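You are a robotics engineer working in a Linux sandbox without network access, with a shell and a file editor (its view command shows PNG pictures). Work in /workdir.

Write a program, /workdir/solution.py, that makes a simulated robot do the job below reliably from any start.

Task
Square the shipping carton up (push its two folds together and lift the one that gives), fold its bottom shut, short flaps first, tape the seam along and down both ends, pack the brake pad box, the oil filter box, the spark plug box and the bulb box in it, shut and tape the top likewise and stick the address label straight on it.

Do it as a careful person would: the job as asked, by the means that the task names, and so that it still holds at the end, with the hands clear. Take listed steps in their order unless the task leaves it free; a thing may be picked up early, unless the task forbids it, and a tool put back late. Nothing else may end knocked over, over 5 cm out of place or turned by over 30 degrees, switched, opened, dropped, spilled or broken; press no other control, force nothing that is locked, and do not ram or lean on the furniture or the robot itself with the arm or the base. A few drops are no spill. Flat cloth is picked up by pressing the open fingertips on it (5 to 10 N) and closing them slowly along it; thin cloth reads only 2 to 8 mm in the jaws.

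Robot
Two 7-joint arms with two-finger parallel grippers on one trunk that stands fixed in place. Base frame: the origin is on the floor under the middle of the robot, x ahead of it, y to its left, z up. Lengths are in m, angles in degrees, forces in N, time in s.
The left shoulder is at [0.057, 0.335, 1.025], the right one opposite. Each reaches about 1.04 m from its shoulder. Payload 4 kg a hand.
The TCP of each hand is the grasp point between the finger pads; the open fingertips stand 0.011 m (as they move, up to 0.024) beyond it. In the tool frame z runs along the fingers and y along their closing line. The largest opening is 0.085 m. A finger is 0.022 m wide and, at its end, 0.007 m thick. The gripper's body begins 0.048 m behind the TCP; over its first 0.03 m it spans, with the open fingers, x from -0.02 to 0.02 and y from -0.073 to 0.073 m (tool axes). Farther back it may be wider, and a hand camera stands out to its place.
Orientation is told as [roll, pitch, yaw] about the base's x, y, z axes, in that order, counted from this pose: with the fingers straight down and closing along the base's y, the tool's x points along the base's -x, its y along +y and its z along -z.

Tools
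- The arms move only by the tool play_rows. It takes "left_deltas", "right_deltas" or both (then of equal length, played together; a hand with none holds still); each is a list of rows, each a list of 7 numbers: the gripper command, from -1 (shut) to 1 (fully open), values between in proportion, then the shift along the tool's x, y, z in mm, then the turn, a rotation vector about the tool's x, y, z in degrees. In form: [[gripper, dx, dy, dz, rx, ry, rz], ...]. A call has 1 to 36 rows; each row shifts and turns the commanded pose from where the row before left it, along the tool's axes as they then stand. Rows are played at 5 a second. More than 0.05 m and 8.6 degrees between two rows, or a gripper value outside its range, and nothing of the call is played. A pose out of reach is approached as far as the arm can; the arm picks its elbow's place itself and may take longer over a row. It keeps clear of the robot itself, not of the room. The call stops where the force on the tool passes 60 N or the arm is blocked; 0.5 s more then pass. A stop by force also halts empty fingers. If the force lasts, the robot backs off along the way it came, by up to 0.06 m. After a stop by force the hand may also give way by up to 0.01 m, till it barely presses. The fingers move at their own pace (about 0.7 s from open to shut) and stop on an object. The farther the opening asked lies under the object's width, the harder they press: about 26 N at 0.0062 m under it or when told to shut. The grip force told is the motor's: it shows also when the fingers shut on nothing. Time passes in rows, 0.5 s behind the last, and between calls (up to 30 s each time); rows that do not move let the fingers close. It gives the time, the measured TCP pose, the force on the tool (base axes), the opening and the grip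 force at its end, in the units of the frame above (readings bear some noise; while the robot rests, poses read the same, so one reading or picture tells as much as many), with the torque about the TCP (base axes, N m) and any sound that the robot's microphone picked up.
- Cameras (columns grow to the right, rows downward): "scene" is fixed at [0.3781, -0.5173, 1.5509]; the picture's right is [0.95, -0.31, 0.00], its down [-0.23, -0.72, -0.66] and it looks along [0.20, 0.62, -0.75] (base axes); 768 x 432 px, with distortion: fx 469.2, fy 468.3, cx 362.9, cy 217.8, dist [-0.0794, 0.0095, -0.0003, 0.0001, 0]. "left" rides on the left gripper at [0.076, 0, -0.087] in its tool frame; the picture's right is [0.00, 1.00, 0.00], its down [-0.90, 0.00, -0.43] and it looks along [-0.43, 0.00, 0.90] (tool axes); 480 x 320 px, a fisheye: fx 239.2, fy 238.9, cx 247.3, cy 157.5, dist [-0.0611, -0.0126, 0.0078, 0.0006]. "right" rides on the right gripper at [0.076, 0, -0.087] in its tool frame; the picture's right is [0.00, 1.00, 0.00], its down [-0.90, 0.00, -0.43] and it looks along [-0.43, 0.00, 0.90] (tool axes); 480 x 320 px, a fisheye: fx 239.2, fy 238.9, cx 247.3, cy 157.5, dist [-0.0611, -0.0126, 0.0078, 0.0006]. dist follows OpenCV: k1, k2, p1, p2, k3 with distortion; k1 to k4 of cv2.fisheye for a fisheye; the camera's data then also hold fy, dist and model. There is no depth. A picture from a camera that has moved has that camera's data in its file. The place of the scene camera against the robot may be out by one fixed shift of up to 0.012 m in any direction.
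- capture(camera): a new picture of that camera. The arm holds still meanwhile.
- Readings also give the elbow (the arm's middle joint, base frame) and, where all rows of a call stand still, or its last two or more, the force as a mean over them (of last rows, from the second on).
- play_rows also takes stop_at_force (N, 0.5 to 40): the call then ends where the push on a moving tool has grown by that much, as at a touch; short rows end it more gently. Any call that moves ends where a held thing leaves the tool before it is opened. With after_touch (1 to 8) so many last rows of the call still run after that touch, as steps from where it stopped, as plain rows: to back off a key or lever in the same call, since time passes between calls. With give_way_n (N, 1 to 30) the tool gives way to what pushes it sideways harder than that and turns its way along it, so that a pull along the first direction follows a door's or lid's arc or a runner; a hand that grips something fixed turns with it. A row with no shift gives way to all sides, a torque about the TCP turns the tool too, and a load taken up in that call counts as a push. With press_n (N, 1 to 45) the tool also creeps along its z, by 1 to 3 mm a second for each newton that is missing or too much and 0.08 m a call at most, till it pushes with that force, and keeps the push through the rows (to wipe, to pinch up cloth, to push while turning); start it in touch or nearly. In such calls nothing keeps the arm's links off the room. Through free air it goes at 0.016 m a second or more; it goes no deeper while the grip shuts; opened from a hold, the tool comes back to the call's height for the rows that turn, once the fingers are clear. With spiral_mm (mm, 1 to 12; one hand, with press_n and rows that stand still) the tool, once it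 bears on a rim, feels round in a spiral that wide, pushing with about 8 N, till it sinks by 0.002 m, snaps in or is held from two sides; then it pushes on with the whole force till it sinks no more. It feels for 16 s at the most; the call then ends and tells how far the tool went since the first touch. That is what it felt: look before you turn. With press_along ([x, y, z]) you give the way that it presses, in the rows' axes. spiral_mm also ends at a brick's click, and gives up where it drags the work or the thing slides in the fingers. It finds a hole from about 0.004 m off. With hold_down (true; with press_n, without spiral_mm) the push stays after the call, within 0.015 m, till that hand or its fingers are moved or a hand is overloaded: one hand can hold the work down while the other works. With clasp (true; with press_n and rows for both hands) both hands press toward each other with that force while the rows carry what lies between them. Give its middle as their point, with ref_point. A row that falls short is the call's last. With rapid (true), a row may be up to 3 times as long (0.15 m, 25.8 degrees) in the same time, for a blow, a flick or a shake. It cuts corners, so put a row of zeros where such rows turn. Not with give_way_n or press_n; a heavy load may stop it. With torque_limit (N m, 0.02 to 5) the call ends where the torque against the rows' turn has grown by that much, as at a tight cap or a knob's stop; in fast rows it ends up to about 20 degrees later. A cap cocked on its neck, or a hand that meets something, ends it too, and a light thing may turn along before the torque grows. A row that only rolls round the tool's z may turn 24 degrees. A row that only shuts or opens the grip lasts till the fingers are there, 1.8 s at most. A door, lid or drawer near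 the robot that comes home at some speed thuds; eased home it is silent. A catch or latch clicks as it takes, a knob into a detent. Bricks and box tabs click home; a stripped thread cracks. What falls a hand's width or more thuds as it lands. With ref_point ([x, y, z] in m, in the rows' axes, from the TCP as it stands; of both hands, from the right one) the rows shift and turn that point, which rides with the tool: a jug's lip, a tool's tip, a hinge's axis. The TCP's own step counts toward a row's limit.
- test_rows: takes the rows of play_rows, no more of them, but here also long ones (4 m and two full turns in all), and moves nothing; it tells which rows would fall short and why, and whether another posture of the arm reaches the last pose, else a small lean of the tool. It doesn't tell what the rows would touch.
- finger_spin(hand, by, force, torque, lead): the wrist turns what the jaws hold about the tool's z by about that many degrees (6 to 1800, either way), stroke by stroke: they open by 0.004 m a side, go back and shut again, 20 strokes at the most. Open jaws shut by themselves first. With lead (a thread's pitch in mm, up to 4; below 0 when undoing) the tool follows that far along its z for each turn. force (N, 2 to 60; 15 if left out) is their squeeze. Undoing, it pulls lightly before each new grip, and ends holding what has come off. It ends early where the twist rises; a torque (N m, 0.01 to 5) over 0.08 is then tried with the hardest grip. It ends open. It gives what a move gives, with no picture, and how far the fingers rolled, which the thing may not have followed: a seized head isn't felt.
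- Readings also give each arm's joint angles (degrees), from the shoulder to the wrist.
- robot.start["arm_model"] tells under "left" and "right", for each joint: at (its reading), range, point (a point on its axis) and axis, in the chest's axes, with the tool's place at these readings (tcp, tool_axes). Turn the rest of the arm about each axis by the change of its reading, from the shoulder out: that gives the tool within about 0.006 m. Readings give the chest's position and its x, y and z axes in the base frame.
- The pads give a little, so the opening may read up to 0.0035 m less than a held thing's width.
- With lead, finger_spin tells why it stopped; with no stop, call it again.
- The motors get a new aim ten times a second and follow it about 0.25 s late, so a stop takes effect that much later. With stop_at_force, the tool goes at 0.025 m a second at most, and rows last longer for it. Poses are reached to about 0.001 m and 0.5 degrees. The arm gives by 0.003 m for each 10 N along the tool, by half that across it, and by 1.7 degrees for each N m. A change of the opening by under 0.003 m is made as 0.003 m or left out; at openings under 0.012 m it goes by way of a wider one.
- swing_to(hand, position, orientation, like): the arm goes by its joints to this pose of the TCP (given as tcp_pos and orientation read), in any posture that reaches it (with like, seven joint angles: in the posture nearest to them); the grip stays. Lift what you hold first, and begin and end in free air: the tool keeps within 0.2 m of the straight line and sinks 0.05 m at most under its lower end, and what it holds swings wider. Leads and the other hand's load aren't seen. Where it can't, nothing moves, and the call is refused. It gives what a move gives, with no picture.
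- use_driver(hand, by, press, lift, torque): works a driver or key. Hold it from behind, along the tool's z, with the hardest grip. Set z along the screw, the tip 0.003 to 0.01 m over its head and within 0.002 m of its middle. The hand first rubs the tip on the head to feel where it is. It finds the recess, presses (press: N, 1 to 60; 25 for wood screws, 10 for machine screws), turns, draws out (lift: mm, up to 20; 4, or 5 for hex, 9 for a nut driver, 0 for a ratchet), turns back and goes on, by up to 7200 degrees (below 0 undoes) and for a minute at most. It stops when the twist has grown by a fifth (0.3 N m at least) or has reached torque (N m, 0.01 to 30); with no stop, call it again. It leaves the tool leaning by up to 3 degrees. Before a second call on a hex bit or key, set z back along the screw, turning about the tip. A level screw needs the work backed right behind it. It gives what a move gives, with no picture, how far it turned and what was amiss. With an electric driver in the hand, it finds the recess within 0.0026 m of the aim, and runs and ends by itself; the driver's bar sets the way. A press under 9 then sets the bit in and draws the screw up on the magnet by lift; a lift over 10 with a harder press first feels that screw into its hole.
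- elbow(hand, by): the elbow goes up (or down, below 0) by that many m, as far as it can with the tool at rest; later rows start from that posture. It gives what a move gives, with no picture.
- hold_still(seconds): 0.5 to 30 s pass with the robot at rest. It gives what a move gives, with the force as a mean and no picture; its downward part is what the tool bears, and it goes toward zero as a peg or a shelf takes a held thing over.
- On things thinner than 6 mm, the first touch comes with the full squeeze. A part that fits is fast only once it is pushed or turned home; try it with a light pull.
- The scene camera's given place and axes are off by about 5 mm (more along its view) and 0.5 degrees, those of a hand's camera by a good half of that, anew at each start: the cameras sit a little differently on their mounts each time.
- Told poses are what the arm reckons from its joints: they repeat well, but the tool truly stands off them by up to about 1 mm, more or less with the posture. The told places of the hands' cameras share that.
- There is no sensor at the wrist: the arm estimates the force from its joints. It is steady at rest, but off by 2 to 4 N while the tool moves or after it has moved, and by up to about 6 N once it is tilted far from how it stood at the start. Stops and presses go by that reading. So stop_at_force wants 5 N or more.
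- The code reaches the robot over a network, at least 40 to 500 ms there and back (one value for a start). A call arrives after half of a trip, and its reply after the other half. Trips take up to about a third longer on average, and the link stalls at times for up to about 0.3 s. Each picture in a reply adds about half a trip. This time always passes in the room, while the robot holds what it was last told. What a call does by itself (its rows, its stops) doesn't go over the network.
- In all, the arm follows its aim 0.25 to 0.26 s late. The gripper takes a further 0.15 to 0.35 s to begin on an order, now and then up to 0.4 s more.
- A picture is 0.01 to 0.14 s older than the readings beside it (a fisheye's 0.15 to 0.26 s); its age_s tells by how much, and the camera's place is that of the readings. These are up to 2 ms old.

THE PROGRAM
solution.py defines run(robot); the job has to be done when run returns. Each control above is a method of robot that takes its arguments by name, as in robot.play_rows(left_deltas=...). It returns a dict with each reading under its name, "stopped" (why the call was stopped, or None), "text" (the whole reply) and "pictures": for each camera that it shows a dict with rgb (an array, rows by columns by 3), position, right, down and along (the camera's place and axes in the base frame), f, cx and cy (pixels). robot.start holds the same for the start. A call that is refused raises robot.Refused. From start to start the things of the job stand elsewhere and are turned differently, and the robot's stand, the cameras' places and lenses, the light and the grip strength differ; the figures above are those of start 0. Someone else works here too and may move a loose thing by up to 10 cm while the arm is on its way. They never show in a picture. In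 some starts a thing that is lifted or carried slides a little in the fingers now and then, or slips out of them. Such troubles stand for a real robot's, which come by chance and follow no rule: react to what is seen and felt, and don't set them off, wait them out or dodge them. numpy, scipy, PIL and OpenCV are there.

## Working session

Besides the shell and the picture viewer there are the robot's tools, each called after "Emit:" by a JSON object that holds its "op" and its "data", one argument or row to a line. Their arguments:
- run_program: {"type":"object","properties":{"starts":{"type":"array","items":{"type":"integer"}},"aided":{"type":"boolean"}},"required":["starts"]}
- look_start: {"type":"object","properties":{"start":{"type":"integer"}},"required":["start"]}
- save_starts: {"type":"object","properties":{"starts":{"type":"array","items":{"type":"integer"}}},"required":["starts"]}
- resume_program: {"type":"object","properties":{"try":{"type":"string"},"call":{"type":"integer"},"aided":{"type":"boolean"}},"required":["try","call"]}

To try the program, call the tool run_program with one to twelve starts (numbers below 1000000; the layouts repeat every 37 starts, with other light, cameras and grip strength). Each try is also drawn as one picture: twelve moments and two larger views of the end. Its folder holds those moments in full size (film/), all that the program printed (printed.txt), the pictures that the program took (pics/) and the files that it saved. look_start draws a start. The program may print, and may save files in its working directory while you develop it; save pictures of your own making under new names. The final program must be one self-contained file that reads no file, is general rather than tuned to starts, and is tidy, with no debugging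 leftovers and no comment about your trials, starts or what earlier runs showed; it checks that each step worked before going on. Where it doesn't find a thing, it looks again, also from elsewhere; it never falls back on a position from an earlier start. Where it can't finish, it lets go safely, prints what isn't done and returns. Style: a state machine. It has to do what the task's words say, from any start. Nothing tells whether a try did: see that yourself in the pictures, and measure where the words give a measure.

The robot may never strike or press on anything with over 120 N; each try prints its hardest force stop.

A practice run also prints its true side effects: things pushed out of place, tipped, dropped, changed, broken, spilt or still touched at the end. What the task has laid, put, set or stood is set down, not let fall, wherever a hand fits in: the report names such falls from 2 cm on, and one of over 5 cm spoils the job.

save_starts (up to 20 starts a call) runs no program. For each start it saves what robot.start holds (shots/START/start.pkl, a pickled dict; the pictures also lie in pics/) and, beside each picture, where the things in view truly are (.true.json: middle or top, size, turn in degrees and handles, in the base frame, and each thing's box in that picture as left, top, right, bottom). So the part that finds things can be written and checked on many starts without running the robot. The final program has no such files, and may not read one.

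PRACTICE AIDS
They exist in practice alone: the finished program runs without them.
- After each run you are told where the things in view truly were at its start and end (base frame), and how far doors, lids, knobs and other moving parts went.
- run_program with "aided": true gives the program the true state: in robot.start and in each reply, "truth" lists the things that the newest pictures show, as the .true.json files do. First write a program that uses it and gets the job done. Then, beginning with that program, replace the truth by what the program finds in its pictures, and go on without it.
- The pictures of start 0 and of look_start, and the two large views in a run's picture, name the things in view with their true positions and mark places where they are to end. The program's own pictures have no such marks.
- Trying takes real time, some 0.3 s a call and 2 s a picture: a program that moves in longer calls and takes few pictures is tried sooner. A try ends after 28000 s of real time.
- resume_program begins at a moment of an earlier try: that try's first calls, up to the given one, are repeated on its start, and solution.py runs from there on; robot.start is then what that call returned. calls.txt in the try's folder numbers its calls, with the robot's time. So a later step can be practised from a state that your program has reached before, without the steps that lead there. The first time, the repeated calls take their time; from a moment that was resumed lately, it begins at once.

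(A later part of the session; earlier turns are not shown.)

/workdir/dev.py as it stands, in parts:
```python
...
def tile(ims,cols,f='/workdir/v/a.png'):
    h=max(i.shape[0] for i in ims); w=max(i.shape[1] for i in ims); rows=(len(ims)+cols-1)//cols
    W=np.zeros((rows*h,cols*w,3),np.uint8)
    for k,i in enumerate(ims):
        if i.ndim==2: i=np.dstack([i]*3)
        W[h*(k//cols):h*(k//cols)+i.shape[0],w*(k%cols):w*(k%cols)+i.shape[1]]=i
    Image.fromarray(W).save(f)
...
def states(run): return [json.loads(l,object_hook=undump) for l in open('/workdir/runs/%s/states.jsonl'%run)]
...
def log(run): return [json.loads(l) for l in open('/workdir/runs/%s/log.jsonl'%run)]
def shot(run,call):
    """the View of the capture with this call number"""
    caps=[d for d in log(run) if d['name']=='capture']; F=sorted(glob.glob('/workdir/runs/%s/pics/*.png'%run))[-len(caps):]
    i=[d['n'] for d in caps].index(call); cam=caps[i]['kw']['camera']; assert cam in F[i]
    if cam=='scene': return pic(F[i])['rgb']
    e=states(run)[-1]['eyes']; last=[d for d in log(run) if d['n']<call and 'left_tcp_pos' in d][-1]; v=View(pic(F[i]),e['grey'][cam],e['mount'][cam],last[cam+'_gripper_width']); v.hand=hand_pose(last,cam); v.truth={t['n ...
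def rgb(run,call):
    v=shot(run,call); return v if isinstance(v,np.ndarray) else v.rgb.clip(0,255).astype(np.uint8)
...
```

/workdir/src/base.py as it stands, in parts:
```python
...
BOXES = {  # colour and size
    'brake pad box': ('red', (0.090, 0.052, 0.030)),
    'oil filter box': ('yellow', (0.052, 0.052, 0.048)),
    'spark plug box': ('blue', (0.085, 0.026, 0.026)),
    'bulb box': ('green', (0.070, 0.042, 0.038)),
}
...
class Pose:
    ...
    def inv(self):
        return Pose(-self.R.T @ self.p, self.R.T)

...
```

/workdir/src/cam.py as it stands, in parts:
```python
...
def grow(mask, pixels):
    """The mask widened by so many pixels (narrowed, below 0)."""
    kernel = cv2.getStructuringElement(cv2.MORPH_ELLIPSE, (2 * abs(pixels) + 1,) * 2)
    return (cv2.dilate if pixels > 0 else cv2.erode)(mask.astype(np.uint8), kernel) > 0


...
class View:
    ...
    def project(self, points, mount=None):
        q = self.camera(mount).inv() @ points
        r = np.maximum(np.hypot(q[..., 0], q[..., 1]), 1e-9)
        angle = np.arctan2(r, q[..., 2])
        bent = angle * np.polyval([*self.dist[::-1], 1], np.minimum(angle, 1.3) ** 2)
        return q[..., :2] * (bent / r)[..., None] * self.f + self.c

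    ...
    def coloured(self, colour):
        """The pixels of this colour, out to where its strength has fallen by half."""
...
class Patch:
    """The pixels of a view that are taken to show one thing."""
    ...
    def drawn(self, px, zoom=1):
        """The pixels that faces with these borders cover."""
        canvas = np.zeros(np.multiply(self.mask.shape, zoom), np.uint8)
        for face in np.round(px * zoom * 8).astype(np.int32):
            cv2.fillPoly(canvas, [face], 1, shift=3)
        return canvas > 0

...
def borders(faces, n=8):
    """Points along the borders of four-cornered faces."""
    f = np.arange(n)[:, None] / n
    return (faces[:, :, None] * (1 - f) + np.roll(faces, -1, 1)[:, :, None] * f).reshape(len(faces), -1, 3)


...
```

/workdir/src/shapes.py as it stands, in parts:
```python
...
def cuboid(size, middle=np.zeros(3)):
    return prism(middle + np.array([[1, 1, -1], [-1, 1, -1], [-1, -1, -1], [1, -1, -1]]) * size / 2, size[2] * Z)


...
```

```bash
cd /workdir && cat src/cam.py src/shapes.py src/fits.py src/grips.py
```

```text
# ---------------------------------------------------------------- seeing

HUES = {'brown': (32, 9), 'red': (4, 13), 'yellow': (49, 9), 'green': (130, 22), 'blue': (214, 20)}


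def grow(mask, pixels):
    """The mask widened by so many pixels (narrowed, below 0)."""
    kernel = cv2.getStructuringElement(cv2.MORPH_ELLIPSE, (2 * abs(pixels) + 1,) * 2)
    return (cv2.dilate if pixels > 0 else cv2.erode)(mask.astype(np.uint8), kernel) > 0


def blobs(mask, gap=2):
    """The outer contours of a mask whose narrow gaps are closed."""
    closed = grow(grow(mask, gap), -gap).astype(np.uint8)
    return cv2.findContours(closed, cv2.RETR_EXTERNAL, cv2.CHAIN_APPROX_NONE)[0]


def filled(contours, shape):
    return cv2.drawContours(np.zeros(shape, np.uint8), contours, -1, 1, cv2.FILLED) > 0


def hull(mask):
    return filled([cv2.convexHull(cv2.findNonZero(mask.astype(np.uint8)))], mask.shape) if mask.any() else mask


def at_pixels(image, px, order=0):
    return map_coordinates(image, [px[..., 1], px[..., 0]], order=order, mode='nearest')


class View:
    """A picture of a hand's fisheye camera, taken at the opening w."""

    def __init__(self, picture, grey=None, mount=np.zeros(6), w=OPEN):
        self.rgb = cv2.GaussianBlur(np.asarray(picture['rgb'], np.float32), (0, 0), 0.7) + 1
        self.told = Pose(picture['position'], axes(picture['along'], vec(*picture['right'])))
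        self.f, self.c = vec(picture['f'], picture['fy']), vec(picture['cx'], picture['cy'])
        self.dist = vec(*picture['dist'])
        self.mount = mount
        self.grey = self.table_colour() if grey is None else grey
        balanced = (self.rgb / self.grey).astype(np.float32)
        self.hue, self.saturation, self.value = cv2.split(cv2.cvtColor(balanced, cv2.COLOR_RGB2HSV))
        u, v = np.meshgrid(*((np.arange(n) - c) / f for n, c, f in zip(self.hue.shape[::-1], self.c, self.f)))
        aside = abs(u) + 0.02 - 3.53 * w
        fingers = (v > 0.07 + 0.82 * w) & (aside > 0) & (aside < 0.12 + v + 2 * (OPEN - w) * v) | (v > 0.53)
        self.clear = ~fingers & (np.hypot(u, v) < 0.98)
        self.clear[[0, 1, -2, -1]] = self.clear[:, [0, 1, -2, -1]] = False

    def table_colour(self):
        """The table's grey as this camera shows it; it sets white balance and brightness."""
        spots = np.stack(np.meshgrid(np.linspace(0.5, 0.8, 30), np.linspace(-0.4, 0.45, 80), TABLE), -1)
        px = self.project(spots.reshape(-1, 3))
        rgb = np.stack([at_pixels(plane, px) for plane in cv2.split(self.rgb)], -1)
        rgb = rgb[(rgb.min(1) > 0.5 * np.median(rgb)) & (rgb.max(1) < 1.45 * rgb.min(1))]
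        return np.median(rgb / rgb.mean(1, keepdims=True), 0) * np.median(rgb)

    def camera(self, mount=None):
        """The camera's pose, corrected by how it sits on its mount (shift and rotation vector)."""
        mount = self.mount if mount is None else mount
        return self.told @ Pose(mount[:3], cv2.Rodrigues(mount[3:])[0])

    def project(self, points, mount=None):
        q = self.camera(mount).inv() @ points
        r = np.maximum(np.hypot(q[..., 0], q[..., 1]), 1e-9)
        angle = np.arctan2(r, q[..., 2])
        bent = angle * np.polyval([*self.dist[::-1], 1], np.minimum(angle, 1.3) ** 2)
        return q[..., :2] * (bent / r)[..., None] * self.f + self.c

    def on_level(self, px, z):
        """The points at height z that these pixels show."""
        K = np.array([[self.f[0], 0, self.c[0]], [0, self.f[1], self.c[1]], [0, 0, 1]])
        xy = cv2.fisheye.undistortPoints(np.array(px, float).reshape(-1, 1, 2), K, self.dist).reshape(-1, 2)
        camera = self.camera()
        rays = np.c_[xy, np.ones(len(xy))] @ camera.R.T
        return camera.p + rays * ((z - camera.p[2]) / np.minimum(rays[:, 2:], -1e-3))

    def coloured(self, colour):
        """The pixels of this colour, out to where its strength has fallen by half."""
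        if colour == 'white':
            brightest = cv2.dilate(self.value, np.ones((5, 5)))
            darkest = cv2.erode(self.value, np.ones((5, 5)))
            edge = np.minimum((brightest + darkest) / 2, 0.85 * brightest)
            return (self.saturation < 0.17) & (brightest > 1.4) & (self.value > edge)
        hue, width = HUES[colour]
        chroma = self.saturation * self.value * (abs(wrap(self.hue - hue)) < width)
        strong = (chroma > 0.2) & (self.saturation > 0.16)
        shaded = (chroma > 0.06) & (self.saturation > 0.2) & grow(grow(strong, -1), 10)
        return (strong | shaded) & (chroma > 0.5 * cv2.dilate(chroma, np.ones((5, 5))))

    def pale(self, largest):
        """Print and glare: bright spots of weak colour, up to that many pixels each."""
        mask = (self.value > 1.3) & (self.saturation < 0.4) & ~grow(grow(self.coloured('brown'), -6), 9)
        _, labels, stats, _ = cv2.connectedComponentsWithStats(mask.astype(np.uint8))
        return mask & (stats[:, cv2.CC_STAT_AREA] < largest)[labels]

    def around(self, mask, point, reach):
        """The larger blobs of the mask that lie round a point."""
        found = [blob for blob in blobs(mask) if cv2.contourArea(blob) > 40
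                 and np.linalg.norm(self.on_level(blob.mean(0), point[2])[0] - point) < reach]
        least = 0.15 * max(map(cv2.contourArea, found), default=0)
        return filled([blob for blob in found if cv2.contourArea(blob) > least], mask.shape)

    def within(self, point, reach):
        """The pixels that show a level disc round a point."""
        rim = self.project([point + reach * vec(cosd(a), sind(a), 0) for a in range(0, 360, 10)])
        return filled([np.round(rim).astype(np.int32)], self.hue.shape)

    def patch(self, colour, point, reach):
        return Patch(self, self.around(self.coloured(colour), point, reach))


class Patch:
    """The pixels of a view that are taken to show one thing."""

    def __init__(self, view, mask):
        self.view, self.mask = view, mask
        inside, outside = (cv2.distanceTransform(m.astype(np.uint8), cv2.DIST_L2, 5) for m in (mask, ~mask))
        self.distance = np.clip(np.where(self.mask, 0.5 - inside, outside - 0.5), -99, 99)

    def drawn(self, px, zoom=1):
        """The pixels that faces with these borders cover."""
        canvas = np.zeros(np.multiply(self.mask.shape, zoom), np.uint8)
        for face in np.round(px * zoom * 8).astype(np.int32):
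            cv2.fillPoly(canvas, [face], 1, shift=3)
        return canvas > 0

    def on_outline(self, px):
        """Which points of the faces' borders lie on the visible outline of the whole."""
        canvas = self.drawn(px, 2)
        inner = grow(filled(blobs(canvas, 4), canvas.shape), -1)
        return ~at_pixels(inner, 2 * px) & at_pixels(self.view.clear, px)

    def overlap(self, px):
        """How much of the patch and of these faces is common to both."""
        drawn = self.drawn(px)
        return (drawn & self.mask & self.view.clear).sum() / max(1, ((drawn | self.mask) & self.view.clear).sum())

    def astray(self, faces, play):
        """The share of the patch that lies more than play off these faces; 1 if they should show and do not."""
        drawn, seen = self.drawn(self.view.project(borders(faces))), self.mask & self.view.clear
        if seen.sum() < 0.3 * (drawn & self.view.clear).sum() - 150:
            return 1.0
        distance = np.linalg.norm(faces - self.view.told.p, axis=-1).min()
        return (seen & ~grow(drawn, int(play * self.view.f[0] / distance) + 1)).sum() / (seen.sum() + 300)

    def offset(self, px, z):
        """The level shift that brings the middle of these faces onto the patch's middle."""
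        masks = [m & self.view.clear for m in (self.mask, self.drawn(px))]
        if not all(m.any() for m in masks):
            return np.zeros(2)
        seen, drawn = self.view.on_level([np.argwhere(m).mean(0)[::-1] for m in masks], z)
        return (seen - drawn)[:2]


def borders(faces, n=8):
    """Points along the borders of four-cornered faces."""
    f = np.arange(n)[:, None] / n
    return (faces[:, :, None] * (1 - f) + np.roll(faces, -1, 1)[:, :, None] * f).reshape(len(faces), -1, 3)


def fit_outline(patches, pixels, guess, spread, scales=(8, 2, 1)):
    """Fits a model's outline to the patches' outlines.

    pixels(x) gives the model's borders in each patch's view, spread how far x may stray from the guess.
    Returns x and the share of the outline that matches.
    """
    def misses(u):
        return np.concatenate([at_pixels(patch.distance, px[chosen], 1)
                               for patch, px, chosen in zip(patches, pixels(guess + u * spread), outlines)])

    def cost(u):
        miss = misses(u)
        return np.r_[np.sign(miss) * scale * np.sqrt(np.log1p((miss / scale) ** 2)), u]

    def slopes(u):
        here = cost(u)
        return np.column_stack([(cost(u + step) - here) / 0.004 for step in 0.004 * np.eye(len(u))])

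    u = np.zeros(len(guess))
    for scale in scales:
        outlines = [patch.on_outline(px) for patch, px in zip(patches, pixels(guess + u * spread))]
        if sum(chosen.sum() for chosen in outlines) < 20:
            return guess, 0.0
        u = least_squares(cost, u, slopes, max_nfev=12, ftol=1e-3).x
    return guess + u * spread, np.mean(abs(misses(u)) < 2)


def locate(patches, shape, near, yaws, joints=((),), play=()):
    """Finds a thing that stands level at the height of the pose near.

    shape(*angles) gives its faces; joints lists the likely angles, from which they may stray by play.
    Returns its pose, its angles and how well it matches, from 0 to 1.
    """
    def pixels(x):
        points = level(x[0], x[1], near.p[2], x[2]) @ borders(shape(*x[3:]))
        return [patch.view.project(points) for patch in patches]

    def centred(x):
        for _ in range(2):
            x[:2] += np.mean([patch.offset(px, near.p[2]) for patch, px in zip(patches, pixels(x))], 0)
        return x

    def overlap(x):
        return np.mean([patch.overlap(px) for patch, px in zip(patches, pixels(x))])

    guesses = [np.r_[near.p[:2], near.yaw, angles] for angles in joints]
    guesses += [centred(np.r_[near.p[:2], near.yaw + yaw, angles]) for yaw in yaws for angles in joints]
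    fits = [fit_outline(patches, pixels, guess, np.r_[0.05, 0.05, 20, play])
            for guess in sorted(guesses, key=overlap, reverse=True)[:3]]
    x, match = max(((x, share * overlap(x)) for x, share in fits), key=lambda fit: fit[1])
    return level(x[0], x[1], near.p[2], x[2]), x[3:], match


# ---------------------------------------------------------------- the things' shapes, as four-cornered faces

def prism(ring, shift):
    """The faces of a convex prism over a ring of points."""
    ring = np.array(ring, float)
    after = np.roll(ring, -1, 0)
    base = np.stack([ring[:-1], ring[1:], ring[-2::-1], ring[:0:-1]], 1)[:len(ring) // 2 - 1]
    return np.concatenate([np.stack([ring, after, after + shift, ring + shift], 1), base, base + shift])


def cuboid(size, middle=np.zeros(3)):
    return prism(middle + np.array([[1, 1, -1], [-1, 1, -1], [-1, -1, -1], [1, -1, -1]]) * size / 2, size[2] * Z)


def carton_shape(upper=(0, 0, 0, 0), lower=0, shear=90):
    """The carton with its flaps folded in by these angles; upper goes -x, -y, +x, +y."""
    across, along = (HALF_WIDTH - BOARD) * vec(sind(shear), -cosd(shear), 0), (HALF_LENGTH - BOARD) * Y
    corners = [along - across, -along - across, across - along, across + along]
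    faces = []
    for a, b, hinge, angle in zip(corners, corners[1:] + corners[:1], (LONG_HINGE, SHORT_HINGE) * 2, upper):
        run = unit(b - a)
        out = np.cross(run, Z)
        panels = [(-hinge * Z, Z, 2 * hinge, 0)]
        panels += [(hinge * end, cosd(fold) * end - sind(fold) * out, FLAP, 0.002)
                   for end, fold in ((Z, angle), (-Z, lower))]
        for root, rise, height, inset in panels:
            foot = np.array([a + inset * run, b - inset * run]) + root + BOARD / 2 * out
            middle = np.concatenate([foot, foot[::-1] + height * rise])
            faces += [middle + side * BOARD / 2 * np.cross(run, rise) for side in (1, -1)]
    return np.array(faces)


def lying_shape(shear):
    """The carton on its long wall; the frame lies on the table under its middle."""
    return Pose((BOARD + (HALF_WIDTH - BOARD) * sind(shear)) * Z, turn(Y, -90)) @ carton_shape(shear=shear)


def flat_shape():
    return lying_shape(2)


def gun_shape(on_face=False):
    """The tape gun's red parts, hub and handle; its frame lies in the roller, x away from the handle.

    If it lies on its face, the hub is on the handle's other side and a plate hides some of both.
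    """
    y, arc, front = (0.007, np.linspace(-156, -24, 8), -0.18) if on_face else (0.06, range(0, 360, 20), -0.1627)
    hub = [[-0.1045 + 0.0357 * cosd(a), y + 0.0357 * sind(a), 0.0256] for a in arc]
    handle = cuboid((front + 0.2947, HANDLE, 0.030), vec((front - 0.2947) / 2, 0.0335, -0.008 * on_face))
    return np.concatenate([prism(hub, 0.002 * Z), handle])


def label_shape():
    return cuboid((*LABEL, 0))[-1:]


def table_edge(views):
    """The x at which the dark floor gives way to the table."""
    xs = np.arange(0.33, 0.6, 0.002)
    spots = np.stack(np.meshgrid(xs, np.linspace(-0.35, 0.42, 60), TABLE, indexing='ij'), -1)[:, :, 0]
    grey = [np.where(view.clear & (view.saturation < 0.2), view.value, np.nan) for view in views]
    values = np.hstack([at_pixels(image, view.project(spots)) for image, view in zip(grey, views)])
    return xs[2 + np.argmax(np.nan_to_num(values[4:] - values[:-4]).sum(1))]


def fit_flat(views, near):
    return locate([view.patch('brown', near.p, 0.2) for view in views], flat_shape, near, range(-30, 31, 15))


def fit_lying(views, near):
    patches = [view.patch('brown', near.p + 0.05 * Z, 0.18) for view in views]
    return locate(patches, lying_shape, near, (-15, 0, 15), [[2], [25], [50], [70], [90]], [10])


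def fit_standing(views, near):
    """Also gives the angles of the upper flaps."""
    lower = 90 if near.p[2] < middle_height(90) else 0
    flaps = [(0, 0, 0, 0), (0, 45, 0, 45), (0, 90, 50, 90), (50, 90, 0, 90), (50, 90, 50, 90), (90, 90, 90, 90)]
    return locate([view.patch('brown', near.p, 0.16) for view in views], lambda *upper: carton_shape(upper, lower),
                  near, (-20, 0, 20), flaps, [6] * 4)


def fit_rolled(taped, views, near):
    """Also tells how far the open carton is rolled over. Once taped, it stands upright if no tape shows on top."""
    patches = [view.patch('brown', near.p, 0.18) for view in views]
    fits = []
    for roll in (90, 180):
        faces = carton_shape(lower=90 * taped) @ turn(Y, roll).T
        pose, _, match = locate(patches, lambda: faces, near.at_height(middle_height(roll)), (-20, 0, 20))
        fits.append((pose, roll, match))
    pose, roll, match = max(fits, key=lambda fit: fit[2])
    far_halves = [taped_spots(view, -side, pose) for view, side in zip(views, SIDE.values())]  # free of glare
    if taped and roll == 180 and np.mean(far_halves) < 0.5:
        return pose.at_height(middle_height(0)), 0, match
    return pose, roll, match


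def gun_patch(view, near):
    return view.patch('red', near @ vec(-0.17, 0.04, 0), 0.22)


def fit_gun(views, near):
    """Also tells whether the gun lies on its face."""
    patches = [gun_patch(view, near) for view in views]
    fits = []
    for on_face in (False, True):
        pose, _, match = locate(patches, lambda: gun_shape(on_face), near, range(0, 360, 12))
        fits.append((pose, on_face, match))
    return max(fits, key=lambda fit: fit[2])


def fit_gun_grip(view, hand):
    """The hand's pose on the gun, which may have drooped or slid between the pads, and how well it matches."""
    def grip(x):
        return GUN_GRIP.turned(Y, -x[3]) + vec(x[0], 0, x[2])

    def pixels(x):
        return [view.project(hand @ (grip(x) + x[1] * Y).inv() @ borders(gun_shape()))]

    red, chroma = view.coloured('red'), view.saturation * view.value
    red &= chroma > 0.55 * np.median(np.r_[chroma[red], 0])
    patch = Patch(view, filled([blob for blob in blobs(grow(grow(red, -2), 2)) if len(blob) > 150], red.shape))
    guesses = [vec(x, 0, z, droop) for x in (-0.03, -0.015, 0) for z in (0, 0.012, 0.026) for droop in range(-15, 16, 3)]
    guess = max(guesses, key=lambda x: patch.overlap(pixels(x)[0]) - 5 * x[2])
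    x = fit_outline([patch], pixels, guess, vec(0.02, 0.003, 0.001, 10), (20, 8, 3))[0]
    return grip(x), patch.overlap(pixels(x)[0])


def taped_spots(view, side, carton):
    """For spots on half of the seam and down one end: whether they are redder than the board beside them."""
    line = [(0, side * y, LID) for y in np.arange(0.005, 0.1, 0.015)]
    line += [(0, side * HALF_LENGTH, LID - z) for z in (0.012, 0.03, 0.047)]
    redness = np.log(cv2.blur(view.rgb[..., 0] / view.rgb[..., 2], (5, 5)))
    across = at_pixels(redness, view.project(carton @ (vec(*line)[:, None] + np.outer([-0.012, 0.012, -0.05, 0.05], X))))
    return across[:, :2].max(1) - across[:, 2:].max(1) > 0.2


def label_patch(view, near):
    return Patch(view, view.around(view.coloured('white') & view.within(near.p, 0.105), near.p, 0.08))


def fit_label(views, near):
    for _ in range(2):
        near, _, match = locate([label_patch(view, near) for view in views], label_shape, near, range(-45, 46, 15))
    return near, (), match


def free_end(view, carton):
    """Where across the carton the free end of the label hangs; None if no label hangs there."""
    z = carton.p[2] + LID + 0.06
    white = grow(view.coloured('white') & view.clear, -1)
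    if white.any():
        x, y, _ = (carton.inv() @ view.on_level(np.argwhere(white)[:, ::-1], z)).T
        over = (abs(x - HALF_WIDTH / 2) < 0.085) & (abs(y) < HALF_LENGTH)
        if over.sum() > 1500:
            end = over & (y < np.percentile(y[over], 2) + 0.025)
            return np.percentile(x[end], [2, 98]).mean()
    return None


def box_patch(view, colour, near):
    """A box's colour, together with the print and glare on it."""
    mask = view.around(view.coloured(colour), near.p, 0.2)
    if mask.any():
        middle = view.on_level(np.argwhere(mask).mean(0)[::-1], near.p[2])[0]
        whole = mask | view.pale(view.within(middle, 0.045).sum())
        labels = cv2.connectedComponents(grow(whole, 1).astype(np.uint8))[1]
        mask = whole & np.isin(labels, labels[mask]) & view.within(middle, 0.075)
    return Patch(view, hull(mask))


def fit_box(name, views, near):
    """Also gives the box's size as it lies, for it may have tipped onto its side."""
    colour, (length, width, height) = BOXES[name]
    patches = [box_patch(view, colour, near) for view in views]
    fits = []
    for size, likelihood in (((length, width, height), 1), ((length, height, width), 0.93)):
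        pose, _, match = locate(patches, lambda: cuboid(size), near.at_height(TABLE + size[2] / 2), range(0, 180, 15))
        fits.append((pose, size, match * likelihood))
    return max(fits, key=lambda fit: fit[2])


def hand_points(w):
    """Points on the outside of the fingers, their links and the camera."""
    tip = tip_reach(w)
    profile = [(w / 2, tip), (w / 2 + 0.007, tip), (w / 2 + 0.009, tip - 0.03), (w / 2 + 0.031, tip - 0.048),
               (0.06 + 0.15 * w, -0.085)]
    finger = np.concatenate([np.linspace(a, b, 6) for a, b in zip(profile, profile[1:])])
    return np.array([(x, side * y, z) for y, z in finger for side in (1, -1) for x in (-0.011, 0, 0.011)]
                    + [(x, y, -0.083) for x in (-0.053, 0.063, 0.097) for y in (-0.015, 0.015)])


def clearance(points, blocks):
    """The least distance of the points from blocks, given as (pose, size); below 0 inside."""
    gaps = [abs(pose.inv() @ points) - np.divide(size, 2) for pose, size in blocks]
    return min((np.linalg.norm(np.maximum(gap, 0), axis=-1) + np.minimum(gap.max(-1), 0)).min() for gap in gaps)


def rightmost(blocks):
    return min((pose @ cuboid(size))[..., 1].min() for pose, size in blocks)


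def box_grips(pose, size, blocks):
    """Ways to take a box across its width, best first.

    Each is (merit, the hand's pose, the hand's pose in the frame of the box's foot once it is held).
    """
    length, width, height = size
    depth = min(height - 0.004, 0.028)
    ways = []
    for yaw in range(0, 360, 90 if length - width < 0.002 else 180):
        box = pose.turned(Z, yaw)
        for offset in np.linspace(-1, 1, 5) * (length / 2 - 0.022):
            held = tip_at(vec(offset, 0, height - depth), axes(-Z, X), width - 0.0035)
            for roll in (0, 14, -14, 28, -28):
                w = min(OPEN, width * cosd(roll) + height * abs(sind(roll)) + 0.01)
                rise = (w / 2 + 0.007) * abs(sind(roll)) - height / 2 * (1 - cosd(roll))
                hand = box @ Pose(rise * Z, turn(X, roll)) @ (held + -height / 2 * Z).jaws(w)
                room = min(clearance(hand.back(d) @ hand_points(w), blocks) for d in np.arange(0, 0.09, 0.01))
                cost = abs(offset) / 8 + rise / 2 + 0.004 * (wrap(box.yaw + 20) / 120) ** 4
                ways.append((min(room, 0.012) - cost, hand, held))
    return sorted(ways, key=lambda way: -way[0])
```

```bash
cd /workdir && cat src/kin.py src/dbg.py mk.py ed.py dev.py rep.py gl.py; ls runs | tail -20
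```

```text
# ---------------------------------------------------------------- the arms

class Kin:
    """Kinematics of one arm, to foresee the postures that a path leads through."""

    def __init__(self, start, hand):
        model = start['arm_model'][hand]
        origin, chest = np.array(start['chest position']), np.array(start['chest axes'])
        self.side = SIDE[hand]
        self.elbow_room = 0.33  # a wall stands close on the left
        self.at = np.array(model['at'])
        self.lo, self.hi = np.array(model['range']).T
        self.points = np.array(model['point']) @ chest + origin
        self.axes = np.array([unit(a) for a in model['axis']]) @ chest
        self.tool = Pose(model['tcp'] @ chest + origin, Rot.from_matrix((model['tool_axes'] @ chest).T).as_matrix())
        self.K = np.array([skew(a) for a in self.axes])
        self.K2 = self.K @ self.K

    def fk(self, q):
        """The tool's pose, and a point and the axis of each joint."""
        R, t, points, axes_ = np.eye(3), np.zeros(3), np.empty((7, 3)), np.empty((7, 3))
        d = np.radians(np.asarray(q) - self.at)[:, None, None]
        for i, T in enumerate(np.eye(3) + np.sin(d) * self.K + (1 - np.cos(d)) * self.K2):
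            points[i], axes_[i] = R @ self.points[i] + t, R @ self.axes[i]
            R = R @ T
            t = points[i] - R @ self.points[i]
        return Pose(t, R) @ self.tool, points, axes_

    def ik(self, goal, q, fixed=()):
        """The posture nearest to q that reaches the goal, joint limits aside; None if there is none."""
        q = np.array(q, float)
        for _ in range(40):
            tool, points, axes_ = self.fk(q)
            miss = np.r_[goal.p - tool.p, 0.3 * rotvec(goal.R @ tool.R.T)]
            if np.linalg.norm(miss) < 5e-4:
                return q
            J = np.vstack([np.cross(axes_, tool.p - points).T, 0.3 * axes_.T])
            J[:, list(fixed)] = 0
            dq = np.degrees(J.T @ np.linalg.solve(J @ J.T + 1e-4 * np.eye(6), miss))
            q += dq * min(1, 25 / max(1e-9, abs(dq).max()))
        return None

    def trace(self, q, poses):
        """The postures along the straight legs through the poses; None if the arm can't follow."""
        a, out = self.fk(q)[0], [np.array(q, float)]
        for b in poses:
            for c in between(a, b, steps(a, b, 0.04, 8)):
                out.append(self.ik(c, out[-1]))
                if out[-1] is None:
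                    return None
            a = b
        return out

    def strain(self, qs):
        """How awkward the worst of these postures is; from MAX_STRAIN on it is not to be taken."""
        if qs is None:
            return np.inf
        worst = 0
        for q in qs:
            elbow = self.fk(q)[1][3]
            out = self.side * elbow[1]
            room = np.minimum(q - self.lo, self.hi - q)
            cost = np.sum(np.maximum(0, 12 - room) ** 2) / 10 + (q[2] / 70) ** 2 + (q[4] / 130) ** 4
            cost += max(0, 0.2 - out) * 10 + max(0, 1.05 - elbow[2]) * 60
            cost += (max(0, elbow[1] - self.elbow_room) / 0.019) ** 2
            cost += sum(5 * np.exp(-(bend / 22) ** 2 - (cosd(twist) / 0.4) ** 2)  # singular shoulder or wrist
                        for bend, twist in (q[[1, 2]], q[[5, 4]]))
            worst = max(worst, cost)
        return worst

    def can_follow(self, q, poses):
        """Whether the poses are in reach without the elbow going to the wall."""
        elbows = [self.fk(posture)[1][3, 1] for posture in self.trace(q, poses) or []]
        return bool(elbows) and max(elbows) < max(self.elbow_room + 0.07, elbows[0] + 0.005)

    def postures(self, pose):
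        """Postures that reach the pose: the elbow at many places, the wrist either way over."""
        d = pose.p - 0.31 * pose.R[:, 2] - self.points[1]
        seeds = ([-self.side * np.degrees(np.arctan2(d[1], d[0])), 45, 0, 85, a, b, 0]
                 for b in (60, -60) for a in (0, 70, -70))
        middle = next((q for q in (self.ik(pose, s, [2]) for s in seeds) if q is not None), None)
        found = []
        for sweep in (range(0, 91, 10), range(-10, -91, -10)):
            q = middle
            for j3 in sweep:
                if q is None or (q := self.ik(pose, np.r_[q[:2], j3, q[3:]], [2])) is None:
                    break
                found += [wrap(q), wrap(q * [1, 1, 1, 1, 1, -1, 1] + [0, 0, 0, 0, 180, 0, 180])]
        return [q for q in found if self.strain([q]) < MAX_STRAIN]

    def best_postures(self, path, now):
        """(strain, posture) at the path's start, those first that are near and follow it easily."""
        ranked = []
        def price(strain, q): return strain + abs(q - now).max() / 150
        for q in sorted(self.postures(path[0]), key=lambda q: price(self.strain([q]), q)):
            if len(ranked) > 3 and price(self.strain([q]), q) > price(*ranked[0]):
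                break
            strain = self.strain(self.trace(q, path[1:]))
            if strain < MAX_STRAIN:
                ranked = sorted(ranked + [(strain, q)], key=lambda r: price(*r))
        return ranked


# ================= development only
import json, inspect, os
np.set_printoptions(precision=3, suppress=True, linewidth=200)
def P4(p): return [round(float(v), 4) for v in (*p.p, p.yaw)]
class Spy:
    def __init__(s, r): s.r = r; s.start = r.start; s.Refused = r.Refused; s.T = {}; s.n = RESUME['call'] if RESUME else 0; s.last = r.start; s.log = open('log.jsonl', 'w'); s.note('start', {}, r.start)
    def tag(s):
        f = inspect.currentframe(); t = []
        while f:
            if isinstance(f.f_locals.get('self'), (Job, Eyes)) and f.f_code.co_name not in ('both', 'come_down', 'go_up', 'find', 'views', 'view', '<listcomp>'): t.append('%s:%d' % (f.f_code.co_name, f.f_lineno))
            f = f.f_back
        return '/'.join(t[::-1])
    def note(s, name, kw, r):
        if 'truth' in r: s.T = {t['name'].replace('shipping carton ', ''): t for t in r['truth']}
        d = {k: v for k, v in r.items() if k not in ('pictures', 'text', 'arm_model')}
        d['tail'] = [l for l in r.get('text', '').split('\n') if not re.match(r'(left|right)(_| joints allow)|clock|chest', l)]
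        d.update(n=s.n, name=name, tag=s.tag(), kw=kw)
        s.log.write(json.dumps(d, default=lambda a: np.asarray(a).tolist()) + '\n'); s.log.flush()
        if name != 'capture': s.last = r
        if r.get('stopped') or 'out of reach' in r.get('text', ''): print('  !', s.n, d['tag'], ' | '.join(d['tail'])[-150:].replace('; the commanded pose is now the measured one', ''), file=OUT)
    def __getattr__(s, name):
        def call(**kw):
            s.n += 1
            try: r = getattr(s.r, name)(**kw)
            except s.Refused as e: s.n -= 1; s.note('refused', kw, s.last); raise
            s.note(name, kw, r); return r
        return call
    def carton(s):
        T = s.T; out = ' '.join('%s=%g' % (''.join(w[0] for w in n.replace('back', 'K').split()), t['now']) for n, t in sorted(T.items()) if abs(t.get('now', 0)) > 0.5 and n not in ('back wall', 'right wall'))
        if 'left wall' in T and 'right wall' in T:
            a, b = vec(*T['left wall']['centre']), vec(*T['right wall']['centre']); out = '%s %.1f ' % (np.round((a + b) / 2, 4).tolist(), np.degrees(np.arctan2(b[0] - a[0], a[1] - b[1]))) + out
        return out
OUT = open('out.txt', 'w', buffering=1)
_find = Eyes.find
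def find(self, what, near, stations, fit, *a, **k):
    def fit2(views, near):
        r = fit(views, near); t = next((t for n, t in self.robot.T.items() if what in n and 'feeder' not in n), None)
        print('   see', self.robot.n, what, P4(r[0]), *[np.round(np.asarray(x, float), 2) for x in r[1:]], '| true', self.robot.carton() if what == 'carton' else t and (t['centre'], t['yaw'], t['tilt'], t.get('handles', '')), file=OUT)
        return r
    return _find(self, what, near, stations, fit2, *a, **k)
Eyes.find = find
def debug(self):
    self.robot.capture(camera='scene'); print('   dbg', self.robot.n, self.robot.carton(), file=OUT)
Eyes.debug = debug
def dump(o):
    if isinstance(o, Pose): return {'Pose': [o.p.tolist(), o.R.tolist(), o.w]}
    if isinstance(o, set): return {'set': list(o)}
    return {'arr': o.tolist()} if isinstance(o, np.ndarray) else o.item()
def undump(d): return Pose(*d['Pose']) if 'Pose' in d else np.array(d['arr']) if 'arr' in d else set(d['set']) if 'set' in d else d
def note_state(job, name):
    r = job.arms.robot
    st = dict(call=r.n, state=name, job={k: v for k, v in vars(job).items() if k not in ('arms', 'eyes')}, eyes=dict(grey=job.eyes.grey, mount=job.eyes.mount),
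              arms=dict(aim=job.arms.aim, holding=job.arms.holding), room=job.arms.kin['left'].elbow_room, model=MODEL)
    open('states.jsonl', 'a').write(json.dumps(st, default=dump) + '\n')
    print('#', name, 'call', r.n, 't', r.last['clock'], file=OUT)
_astray = Patch.astray
def astray(self, faces, play):
    r = _astray(self, faces, play); print('   astray', SPY.n, round(r, 3), file=OUT); return r
Patch.astray = astray
_fgg = fit_gun_grip
def fit_gun_grip(view, hand):
    g, m = _fgg(view, hand); t = SPY.T.get('red tape gun'); out = ''
    if t:
        I = (hand @ g.inv()).inv(); c, h = I @ t['centre'], I @ t['handles'][0]; out = 'roller err x %.0f z %.0f' % (1000 * (c[0] + 0.1395), 1000 * (c[2] + 1.49 * (c[2] - h[2])))
    print('   grip', SPY.n, (1000 * (g.p - GUN_GRIP.p)).round(1), 'droop %.1f' % -np.degrees(rotvec(g.R @ GUN_GRIP.R.T))[1], round(m, 2), out, 'F', SPY.last['right_grasp_force'], file=OUT)
    return g, m
def logged(name):
    f = getattr(Job, name)
    def state(self):
        note_state(self, name)
        if name == STOP and SPY.n > (RESUME or {}).get('call', 0): return None
        try: return f(self)
        except Trouble as e:
            import traceback; print('TROUBLE', SPY.n, e, [(f.name, f.lineno) for f in traceback.extract_tb(e.__traceback__)][1:4], file=OUT); raise
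    state.__name__ = name; setattr(Job, name, state)
for _n in list(vars(Job))[list(vars(Job)).index('survey'):list(vars(Job)).index('recover')]:
    if len(inspect.signature(getattr(Job, _n)).parameters) == 1: logged(_n)
def run(robot):
    global MODEL, SPY
    MODEL = RESUME['model'] if RESUME else {k: robot.start[k] for k in ('arm_model', 'chest position', 'chest axes')}
    spy = SPY = Spy(robot); spy.start = spy.last = {**robot.start, **MODEL}
    job = Job(spy); state = job.survey
    if RESUME:
        if any(np.linalg.norm(job.arms.pose(h).p - RESUME['arms']['aim'][h].p) > 0.006 for h in SIDE): return print('REPLAY DIVERGED')
        for o, k in ((job, 'job'), (job.eyes, 'eyes'), (job.arms, 'arms')): vars(o).update(RESUME[k])
        job.arms.kin['left'].elbow_room = RESUME['room']; state = getattr(job, RESUME['state'])
    job.work(state); note_state(job, 'end')
# mk.py [stop=STATE] [from=RUN:CALL] : builds the development solution.py
import sys,json,glob
a=dict(x.split('=') for x in sys.argv[1:])
s=''.join(open('src/%s.py'%f).read() for f in 'base kin arms paths grips cam shapes fits eyes job dbg'.split())
r='None'
if 'from' in a:
    run,call=a['from'].split(':'); L=[l for l in open(glob.glob('runs/%s/**/states.jsonl'%run,recursive=True)[0]) if json.loads(l)['call']==int(call)]
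    r='json.loads(%r, object_hook=undump)'%L[-1]
s+='STOP = %r\nRESUME = %s\n'%(a.get('stop'),r)
if 'extra' in a: s+=open(a['extra']).read()
open('solution.py','w').write(s); compile(s,'solution.py','exec')
def edit(f,*pairs):
    s=open('/workdir/src/%s.py'%f).read()
    for a,b in pairs:
        if isinstance(a,tuple):
            i=s.index(a[0]); j=s.index(a[1],i); s=s[:i]+b+s[j:]
        else:
            assert s.count(a)==1,(f,a,s.count(a)); s=s.replace(a,b)
    open('/workdir/src/%s.py'%f,'w').write(s)
for _f in ('base','kin','cam','shapes'): exec(open('/workdir/src/%s.py'%_f).read())
import pickle, json, glob, sys, time
from PIL import Image
np.set_printoptions(precision=4,suppress=True,linewidth=170)
def pic(f):
    d=json.load(open(f.replace('.png','.json'))); d['rgb']=np.array(Image.open(f).convert('RGB')); return d
def load(f,grey=None): return View(pic(f),grey)
def tile(ims,cols,f='/workdir/v/a.png'):
    h=max(i.shape[0] for i in ims); w=max(i.shape[1] for i in ims); rows=(len(ims)+cols-1)//cols
    W=np.zeros((rows*h,cols*w,3),np.uint8)
    for k,i in enumerate(ims):
        if i.ndim==2: i=np.dstack([i]*3)
        W[h*(k//cols):h*(k//cols)+i.shape[0],w*(k%cols):w*(k%cols)+i.shape[1]]=i
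    Image.fromarray(W).save(f)
def truths(n):
    T={}
    for f in glob.glob('/workdir/shots/%d/pics/*.true.json'%n):
        for t in json.load(open(f))['things']: T[t['name']]=t
    return T
def overlay(patch,pts):
    im=np.clip(patch.view.rgb,0,255).astype(np.uint8); im[patch.mask&~grow(patch.mask,-1)]=(255,0,255)
    px=patch.view.project(pts)
    for p in px[patch.on_outline(px)]: cv2.circle(im,tuple(np.round(p).astype(int).tolist()),1,(0,255,255),-1)
    return im
def flat_true(T):
    t=T['shipping carton back wall']; yaw=np.degrees(np.arctan2(-t['axis'][1],-t['axis'][0]))
    if 0:
        d=vec(*T['shipping carton left wall']['centre'])-t['pivot']; yaw=np.degrees(np.arctan2(-d[0],d[1]))
    return level(*t['centre'][:2],TABLE,yaw)@Pose([0.0007,0.075,0])
for _f in ('paths','grips','fits'): exec(open('/workdir/src/%s.py'%_f).read())
def undump(d): return Pose(*d['Pose']) if 'Pose' in d else np.array(d['arr']) if 'arr' in d else d
import functools
@functools.lru_cache(4)
def states(run): return [json.loads(l,object_hook=undump) for l in open('/workdir/runs/%s/states.jsonl'%run)]
import functools
@functools.lru_cache(4)
def log(run): return [json.loads(l) for l in open('/workdir/runs/%s/log.jsonl'%run)]
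def shot(run,call):
    """the View of the capture with this call number"""
    caps=[d for d in log(run) if d['name']=='capture']; F=sorted(glob.glob('/workdir/runs/%s/pics/*.png'%run))[-len(caps):]
    i=[d['n'] for d in caps].index(call); cam=caps[i]['kw']['camera']; assert cam in F[i]
    if cam=='scene': return pic(F[i])['rgb']
    e=states(run)[-1]['eyes']; last=[d for d in log(run) if d['n']<call and 'left_tcp_pos' in d][-1]; v=View(pic(F[i]),e['grey'][cam],e['mount'][cam],last[cam+'_gripper_width']); v.hand=hand_pose(last,cam); v.truth={t['name']:t for t in caps[i].get('truth',[])}; return v
def rgb(run,call):
    v=shot(run,call); return v if isinstance(v,np.ndarray) else v.rgb.clip(0,255).astype(np.uint8)
def hand_pose(d,h): return Pose(d[h+'_tcp_pos'],Rot.from_euler('xyz',d[h+'_orientation'],degrees=True).as_matrix()@FINGERS_DOWN)
# rep.py RUNPREFIX : a short report of each try
from dev import *
for f in sorted(glob.glob('runs/%s*'%sys.argv[1])):
    run=f.split('/')[-1]; S=states(run); L=log(run)
    seq=[s['state'] for s in S]; c=Counter(seq)
    print(run,'t',[d['clock'] for d in L if 'clock' in d][-1],'last',seq[-2],{k:v for k,v in c.items() if v!={'lay_out':3,'stand':2,'fold':4,'take_gun':2,'tape':2,'put_gun_back':2,'check_tape':2,'turn_over':2,'take_box':4,'pack_box':4,'check_packed':4}.get(k,1)})
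    for l in open(f+'/out.txt'):
        if l.startswith('TROUBLE') or l.startswith('  !') and 'left the tool' not in l: print('   ',l.strip()[:170])
    for d in L:
        h=str(d.get('heard') or '')
        if 'thud' in h: print('    thud',d['n'],d['tag'][-30:])
# gl.py RUN... : each pick-up of the gun: droop/slide after each call
from dev import *
for run in sys.argv[1:]:
    L=log(run); out=None
    for d in L:
        if 'right_tcp_pos' not in d or d['name'] in('capture','refused'): continue
        if 'lift_gun' in d['tag'] and d['right_grasp_force']>5 and d['right_gripper_width']>0.01 and out is None: out=[run[4:],d['n'],'t%d'%d['clock'],'F%d'%d['right_grasp_force'],'z%.1f'%(1000*d['right_tcp_pos'][2]-769)]; t0=d['clock']
        if out is not None:
            t={t['name']:t for t in d.get('truth',[])}.get('red tape gun')
            if t and len(out)<12:
                I=(hand_pose(d,'right')@GUN_GRIP.inv()).inv(); c,h=I@t['centre'],I@t['handles'][0]
                out.append('%s%d:%.0f°/%.0f/w%.1f'%(d['name'][0],d['clock']-t0,np.degrees(np.arctan2(h[2]-c[2],c[0]-h[0])),1000*c[0]+140.5,1000*d['right_gripper_width']))
            if d['right_grasp_force']<5 or d['right_gripper_width']<0.01: print(*out); out=None
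054_start10
054_start17
055_start10
055_start17
056_start17
056_start9
057_start10
057_start17
058_start11
058_start12
058_start13
058_start14
058_start15
058_start16
058_start32
058_start9
059_start14
059_start16
059_start22
059_start32
```

```bash
cd /workdir && cat > t1.py <<'E'
from dev import *
ims=[]
for run in ['059_start14','059_start32','050_start8','050_start9','050_start10']:
    S=states(run); L=log(run)
    for s in S:
        if s['job']['upright'] and s['state'] in('take_box','fold') :
            caps=[d['n'] for d in L if d['name']=='capture' and d['n']>s['call'] and d['kw']['camera']!='scene'][:2]
            carton=s['job']['carton']
            out=[]
            for n in caps:
                v=shot(run,n)
                inside = Patch(v, v.clear).drawn(v.project(borders(carton @ cuboid((0.15, 0.22, 0.1)))))
                out.append([int((grow(v.coloured(c), -1) & inside).sum()) for c,_ in BOXES.values()])
                im=rgb(run,n); im[inside&~grow(inside,-1)]=(255,0,255); ims.append(im[40:280,80:400])
            T=v.truth
            print(run,s['state'],caps,out,[ (n[:4],(carton.inv()@T[n]['centre']).round(3).tolist()) for n in BOXES if n in T and abs(carton.inv()@T[n]['centre'])[1]<0.11])
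tile(ims[:24],6)
E
python3 t1.py
```

```text
059_start14 take_box [173, 174] [[0, 0, 0, 0], [0, 0, 0, 0]] []
059_start14 take_box [213, 214] [[0, 0, 395, 0], [0, 0, 288, 0]] [('spar', [0.06, -0.048, -0.03])]
059_start14 take_box [235, 236] [[0, 689, 400, 0], [0, 769, 288, 0]] [('oil ', [-0.015, -0.049, -0.019]), ('spar', [0.06, -0.047, -0.03])]
059_start14 take_box [258, 259] [[0, 703, 386, 92], [0, 763, 276, 495]] [('oil ', [-0.016, -0.048, -0.019]), ('spar', [0.059, -0.046, -0.03]), ('bulb', [0.012, 0.05, -0.024])]
059_start14 take_box [274, 275] [[0, 698, 392, 80], [0, 778, 295, 527]] [('oil ', [-0.015, -0.049, -0.019]), ('spar', [0.06, -0.048, -0.03]), ('bulb', [0.014, 0.049, -0.024])]
059_start32 take_box [174, 175] [[0, 0, 0, 0], [0, 0, 0, 0]] []
059_start32 take_box [213, 214] [[0, 259, 0, 0], [0, 763, 0, 0]] [('oil ', [0.014, -0.048, -0.019])]
059_start32 take_box [229, 230] [[0, 363, 0, 0], [0, 346, 0, 0]] [('oil ', [0.013, -0.047, -0.019])]
050_start8 take_box [152, 153] [[0, 0, 0, 0], [0, 0, 0, 0]] []
050_start8 take_box [187, 188] [[0, 643, 0, 0], [0, 710, 0, 0]] [('oil ', [0.033, -0.049, -0.019])]
050_start8 take_box [208, 209] [[0, 637, 395, 0], [0, 712, 291, 0]] [('oil ', [0.02, -0.049, -0.019]), ('spar', [-0.023, -0.047, -0.03])]
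050_start8 take_box [222, 223] [[0, 635, 392, 0], [0, 699, 273, 0]] [('oil ', [0.02, -0.049, -0.019]), ('spar', [-0.023, -0.047, -0.03])]
050_start8 take_box [248, 249] [[747, 624, 404, 0], [1216, 730, 274, 0]] [('brak', [0.053, 0.053, -0.028]), ('oil ', [0.022, -0.049, -0.019]), ('spar', [-0.02, -0.046, -0.03])]
050_start8 take_box [265, 266] [[746, 625, 390, 205], [1214, 739, 291, 506]] [('brak', [0.05, 0.054, -0.028]), ('oil ', [0.021, -0.049, -0.019]), ('spar', [-0.021, -0.047, -0.03]), ('bulb', [-0.015, 0.049, -0.024])]
050_start8 fold [265, 266] [[746, 625, 390, 205], [1214, 739, 291, 506]] [('brak', [0.05, 0.054, -0.028]), ('oil ', [0.021, -0.049, -0.019]), ('spar', [-0.021, -0.047, -0.03]), ('bulb', [-0.015, 0.049, -0.024])]
050_start8 fold [283, 284] [[0, 282, 0, 0], [0, 0, 0, 107]] [('brak', [0.05, 0.054, -0.028]), ('oil ', [0.022, -0.049, -0.019]), ('spar', [-0.02, -0.047, -0.03]), ('bulb', [-0.015, 0.047, -0.024])]
050_start9 take_box [140, 141] [[0, 0, 0, 0], [0, 0, 0, 0]] []
050_start9 take_box [175, 176] [[0, 0, 418, 0], [0, 0, 289, 0]] [('spar', [0.058, -0.047, -0.03])]
050_start9 take_box [196, 197] [[0, 736, 400, 0], [0, 761, 290, 0]] [('oil ', [-0.015, -0.047, -0.019]), ('spar', [0.059, -0.046, -0.03])]
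050_start9 take_box [218, 219] [[914, 729, 401, 0], [1112, 757, 289, 0]] [('brak', [0.052, 0.048, -0.028]), ('oil ', [-0.012, -0.046, -0.019]), ('spar', [0.061, -0.045, -0.03])]
050_start9 take_box [235, 236] [[910, 752, 393, 180], [1103, 774, 302, 484]] [('brak', [0.049, 0.048, -0.028]), ('oil ', [-0.014, -0.047, -0.019]), ('spar', [0.059, -0.045, -0.03]), ('bulb', [-0.017, 0.049, -0.024])]
050_start9 fold [235, 236] [[910, 752, 393, 180], [1103, 774, 302, 484]] [('brak', [0.049, 0.048, -0.028]), ('oil ', [-0.014, -0.047, -0.019]), ('spar', [0.059, -0.045, -0.03]), ('bulb', [-0.017, 0.049, -0.024])]
050_start9 fold [253, 254] [[0, 285, 0, 0], [0, 0, 0, 191]] [('brak', [0.049, 0.047, -0.028]), ('oil ', [-0.014, -0.047, -0.019]), ('spar', [0.059, -0.045, -0.03]), ('bulb', [-0.017, 0.049, -0.024])]
050_start10 take_box [140, 141] [[0, 0, 0, 0], [0, 0, 0, 0]] []
050_start10 take_box [166, 167] [[0, 0, 0, 0], [0, 0, 0, 0]] []
050_start10 take_box [194, 195] [[0, 732, 0, 0], [0, 718, 0, 0]] [('oil ', [0.033, -0.047, -0.019])]
050_start10 take_box [219, 220] [[0, 754, 0, 302], [0, 759, 0, 434]] [('oil ', [0.021, -0.048, -0.019]), ('bulb', [0.054, 0.047, -0.024])]
050_start10 take_box [240, 241] [[0, 732, 420, 300], [0, 785, 287, 407]] [('oil ', [0.021, -0.048, -0.019]), ('spar', [-0.021, -0.05, -0.03]), ('bulb', [0.053, 0.047, -0.024])]
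050_start10 take_box [257, 258] [[889, 727, 410, 303], [1190, 769, 292, 421]] [('brak', [-0.016, 0.049, -0.028]), ('oil ', [0.021, -0.048, -0.019]), ('spar', [-0.02, -0.05, -0.03]), ('bulb', [0.055, 0.046, -0.024])]
050_start10 fold [257, 258] [[889, 727, 410, 303], [1190, 769, 292, 421]] [('brak', [-0.016, 0.049, -0.028]), ('oil ', [0.021, -0.048, -0.019]), ('spar', [-0.02, -0.05, -0.03]), ('bulb', [0.055, 0.046, -0.024])]
050_start10 fold [275, 276] [[0, 271, 33, 0], [376, 0, 0, 0]] [('brak', [-0.016, 0.048, -0.028]), ('oil ', [0.024, -0.048, -0.019]), ('spar', [-0.018, -0.051, -0.03]), ('bulb', [0.055, 0.046, -0.024])]
```

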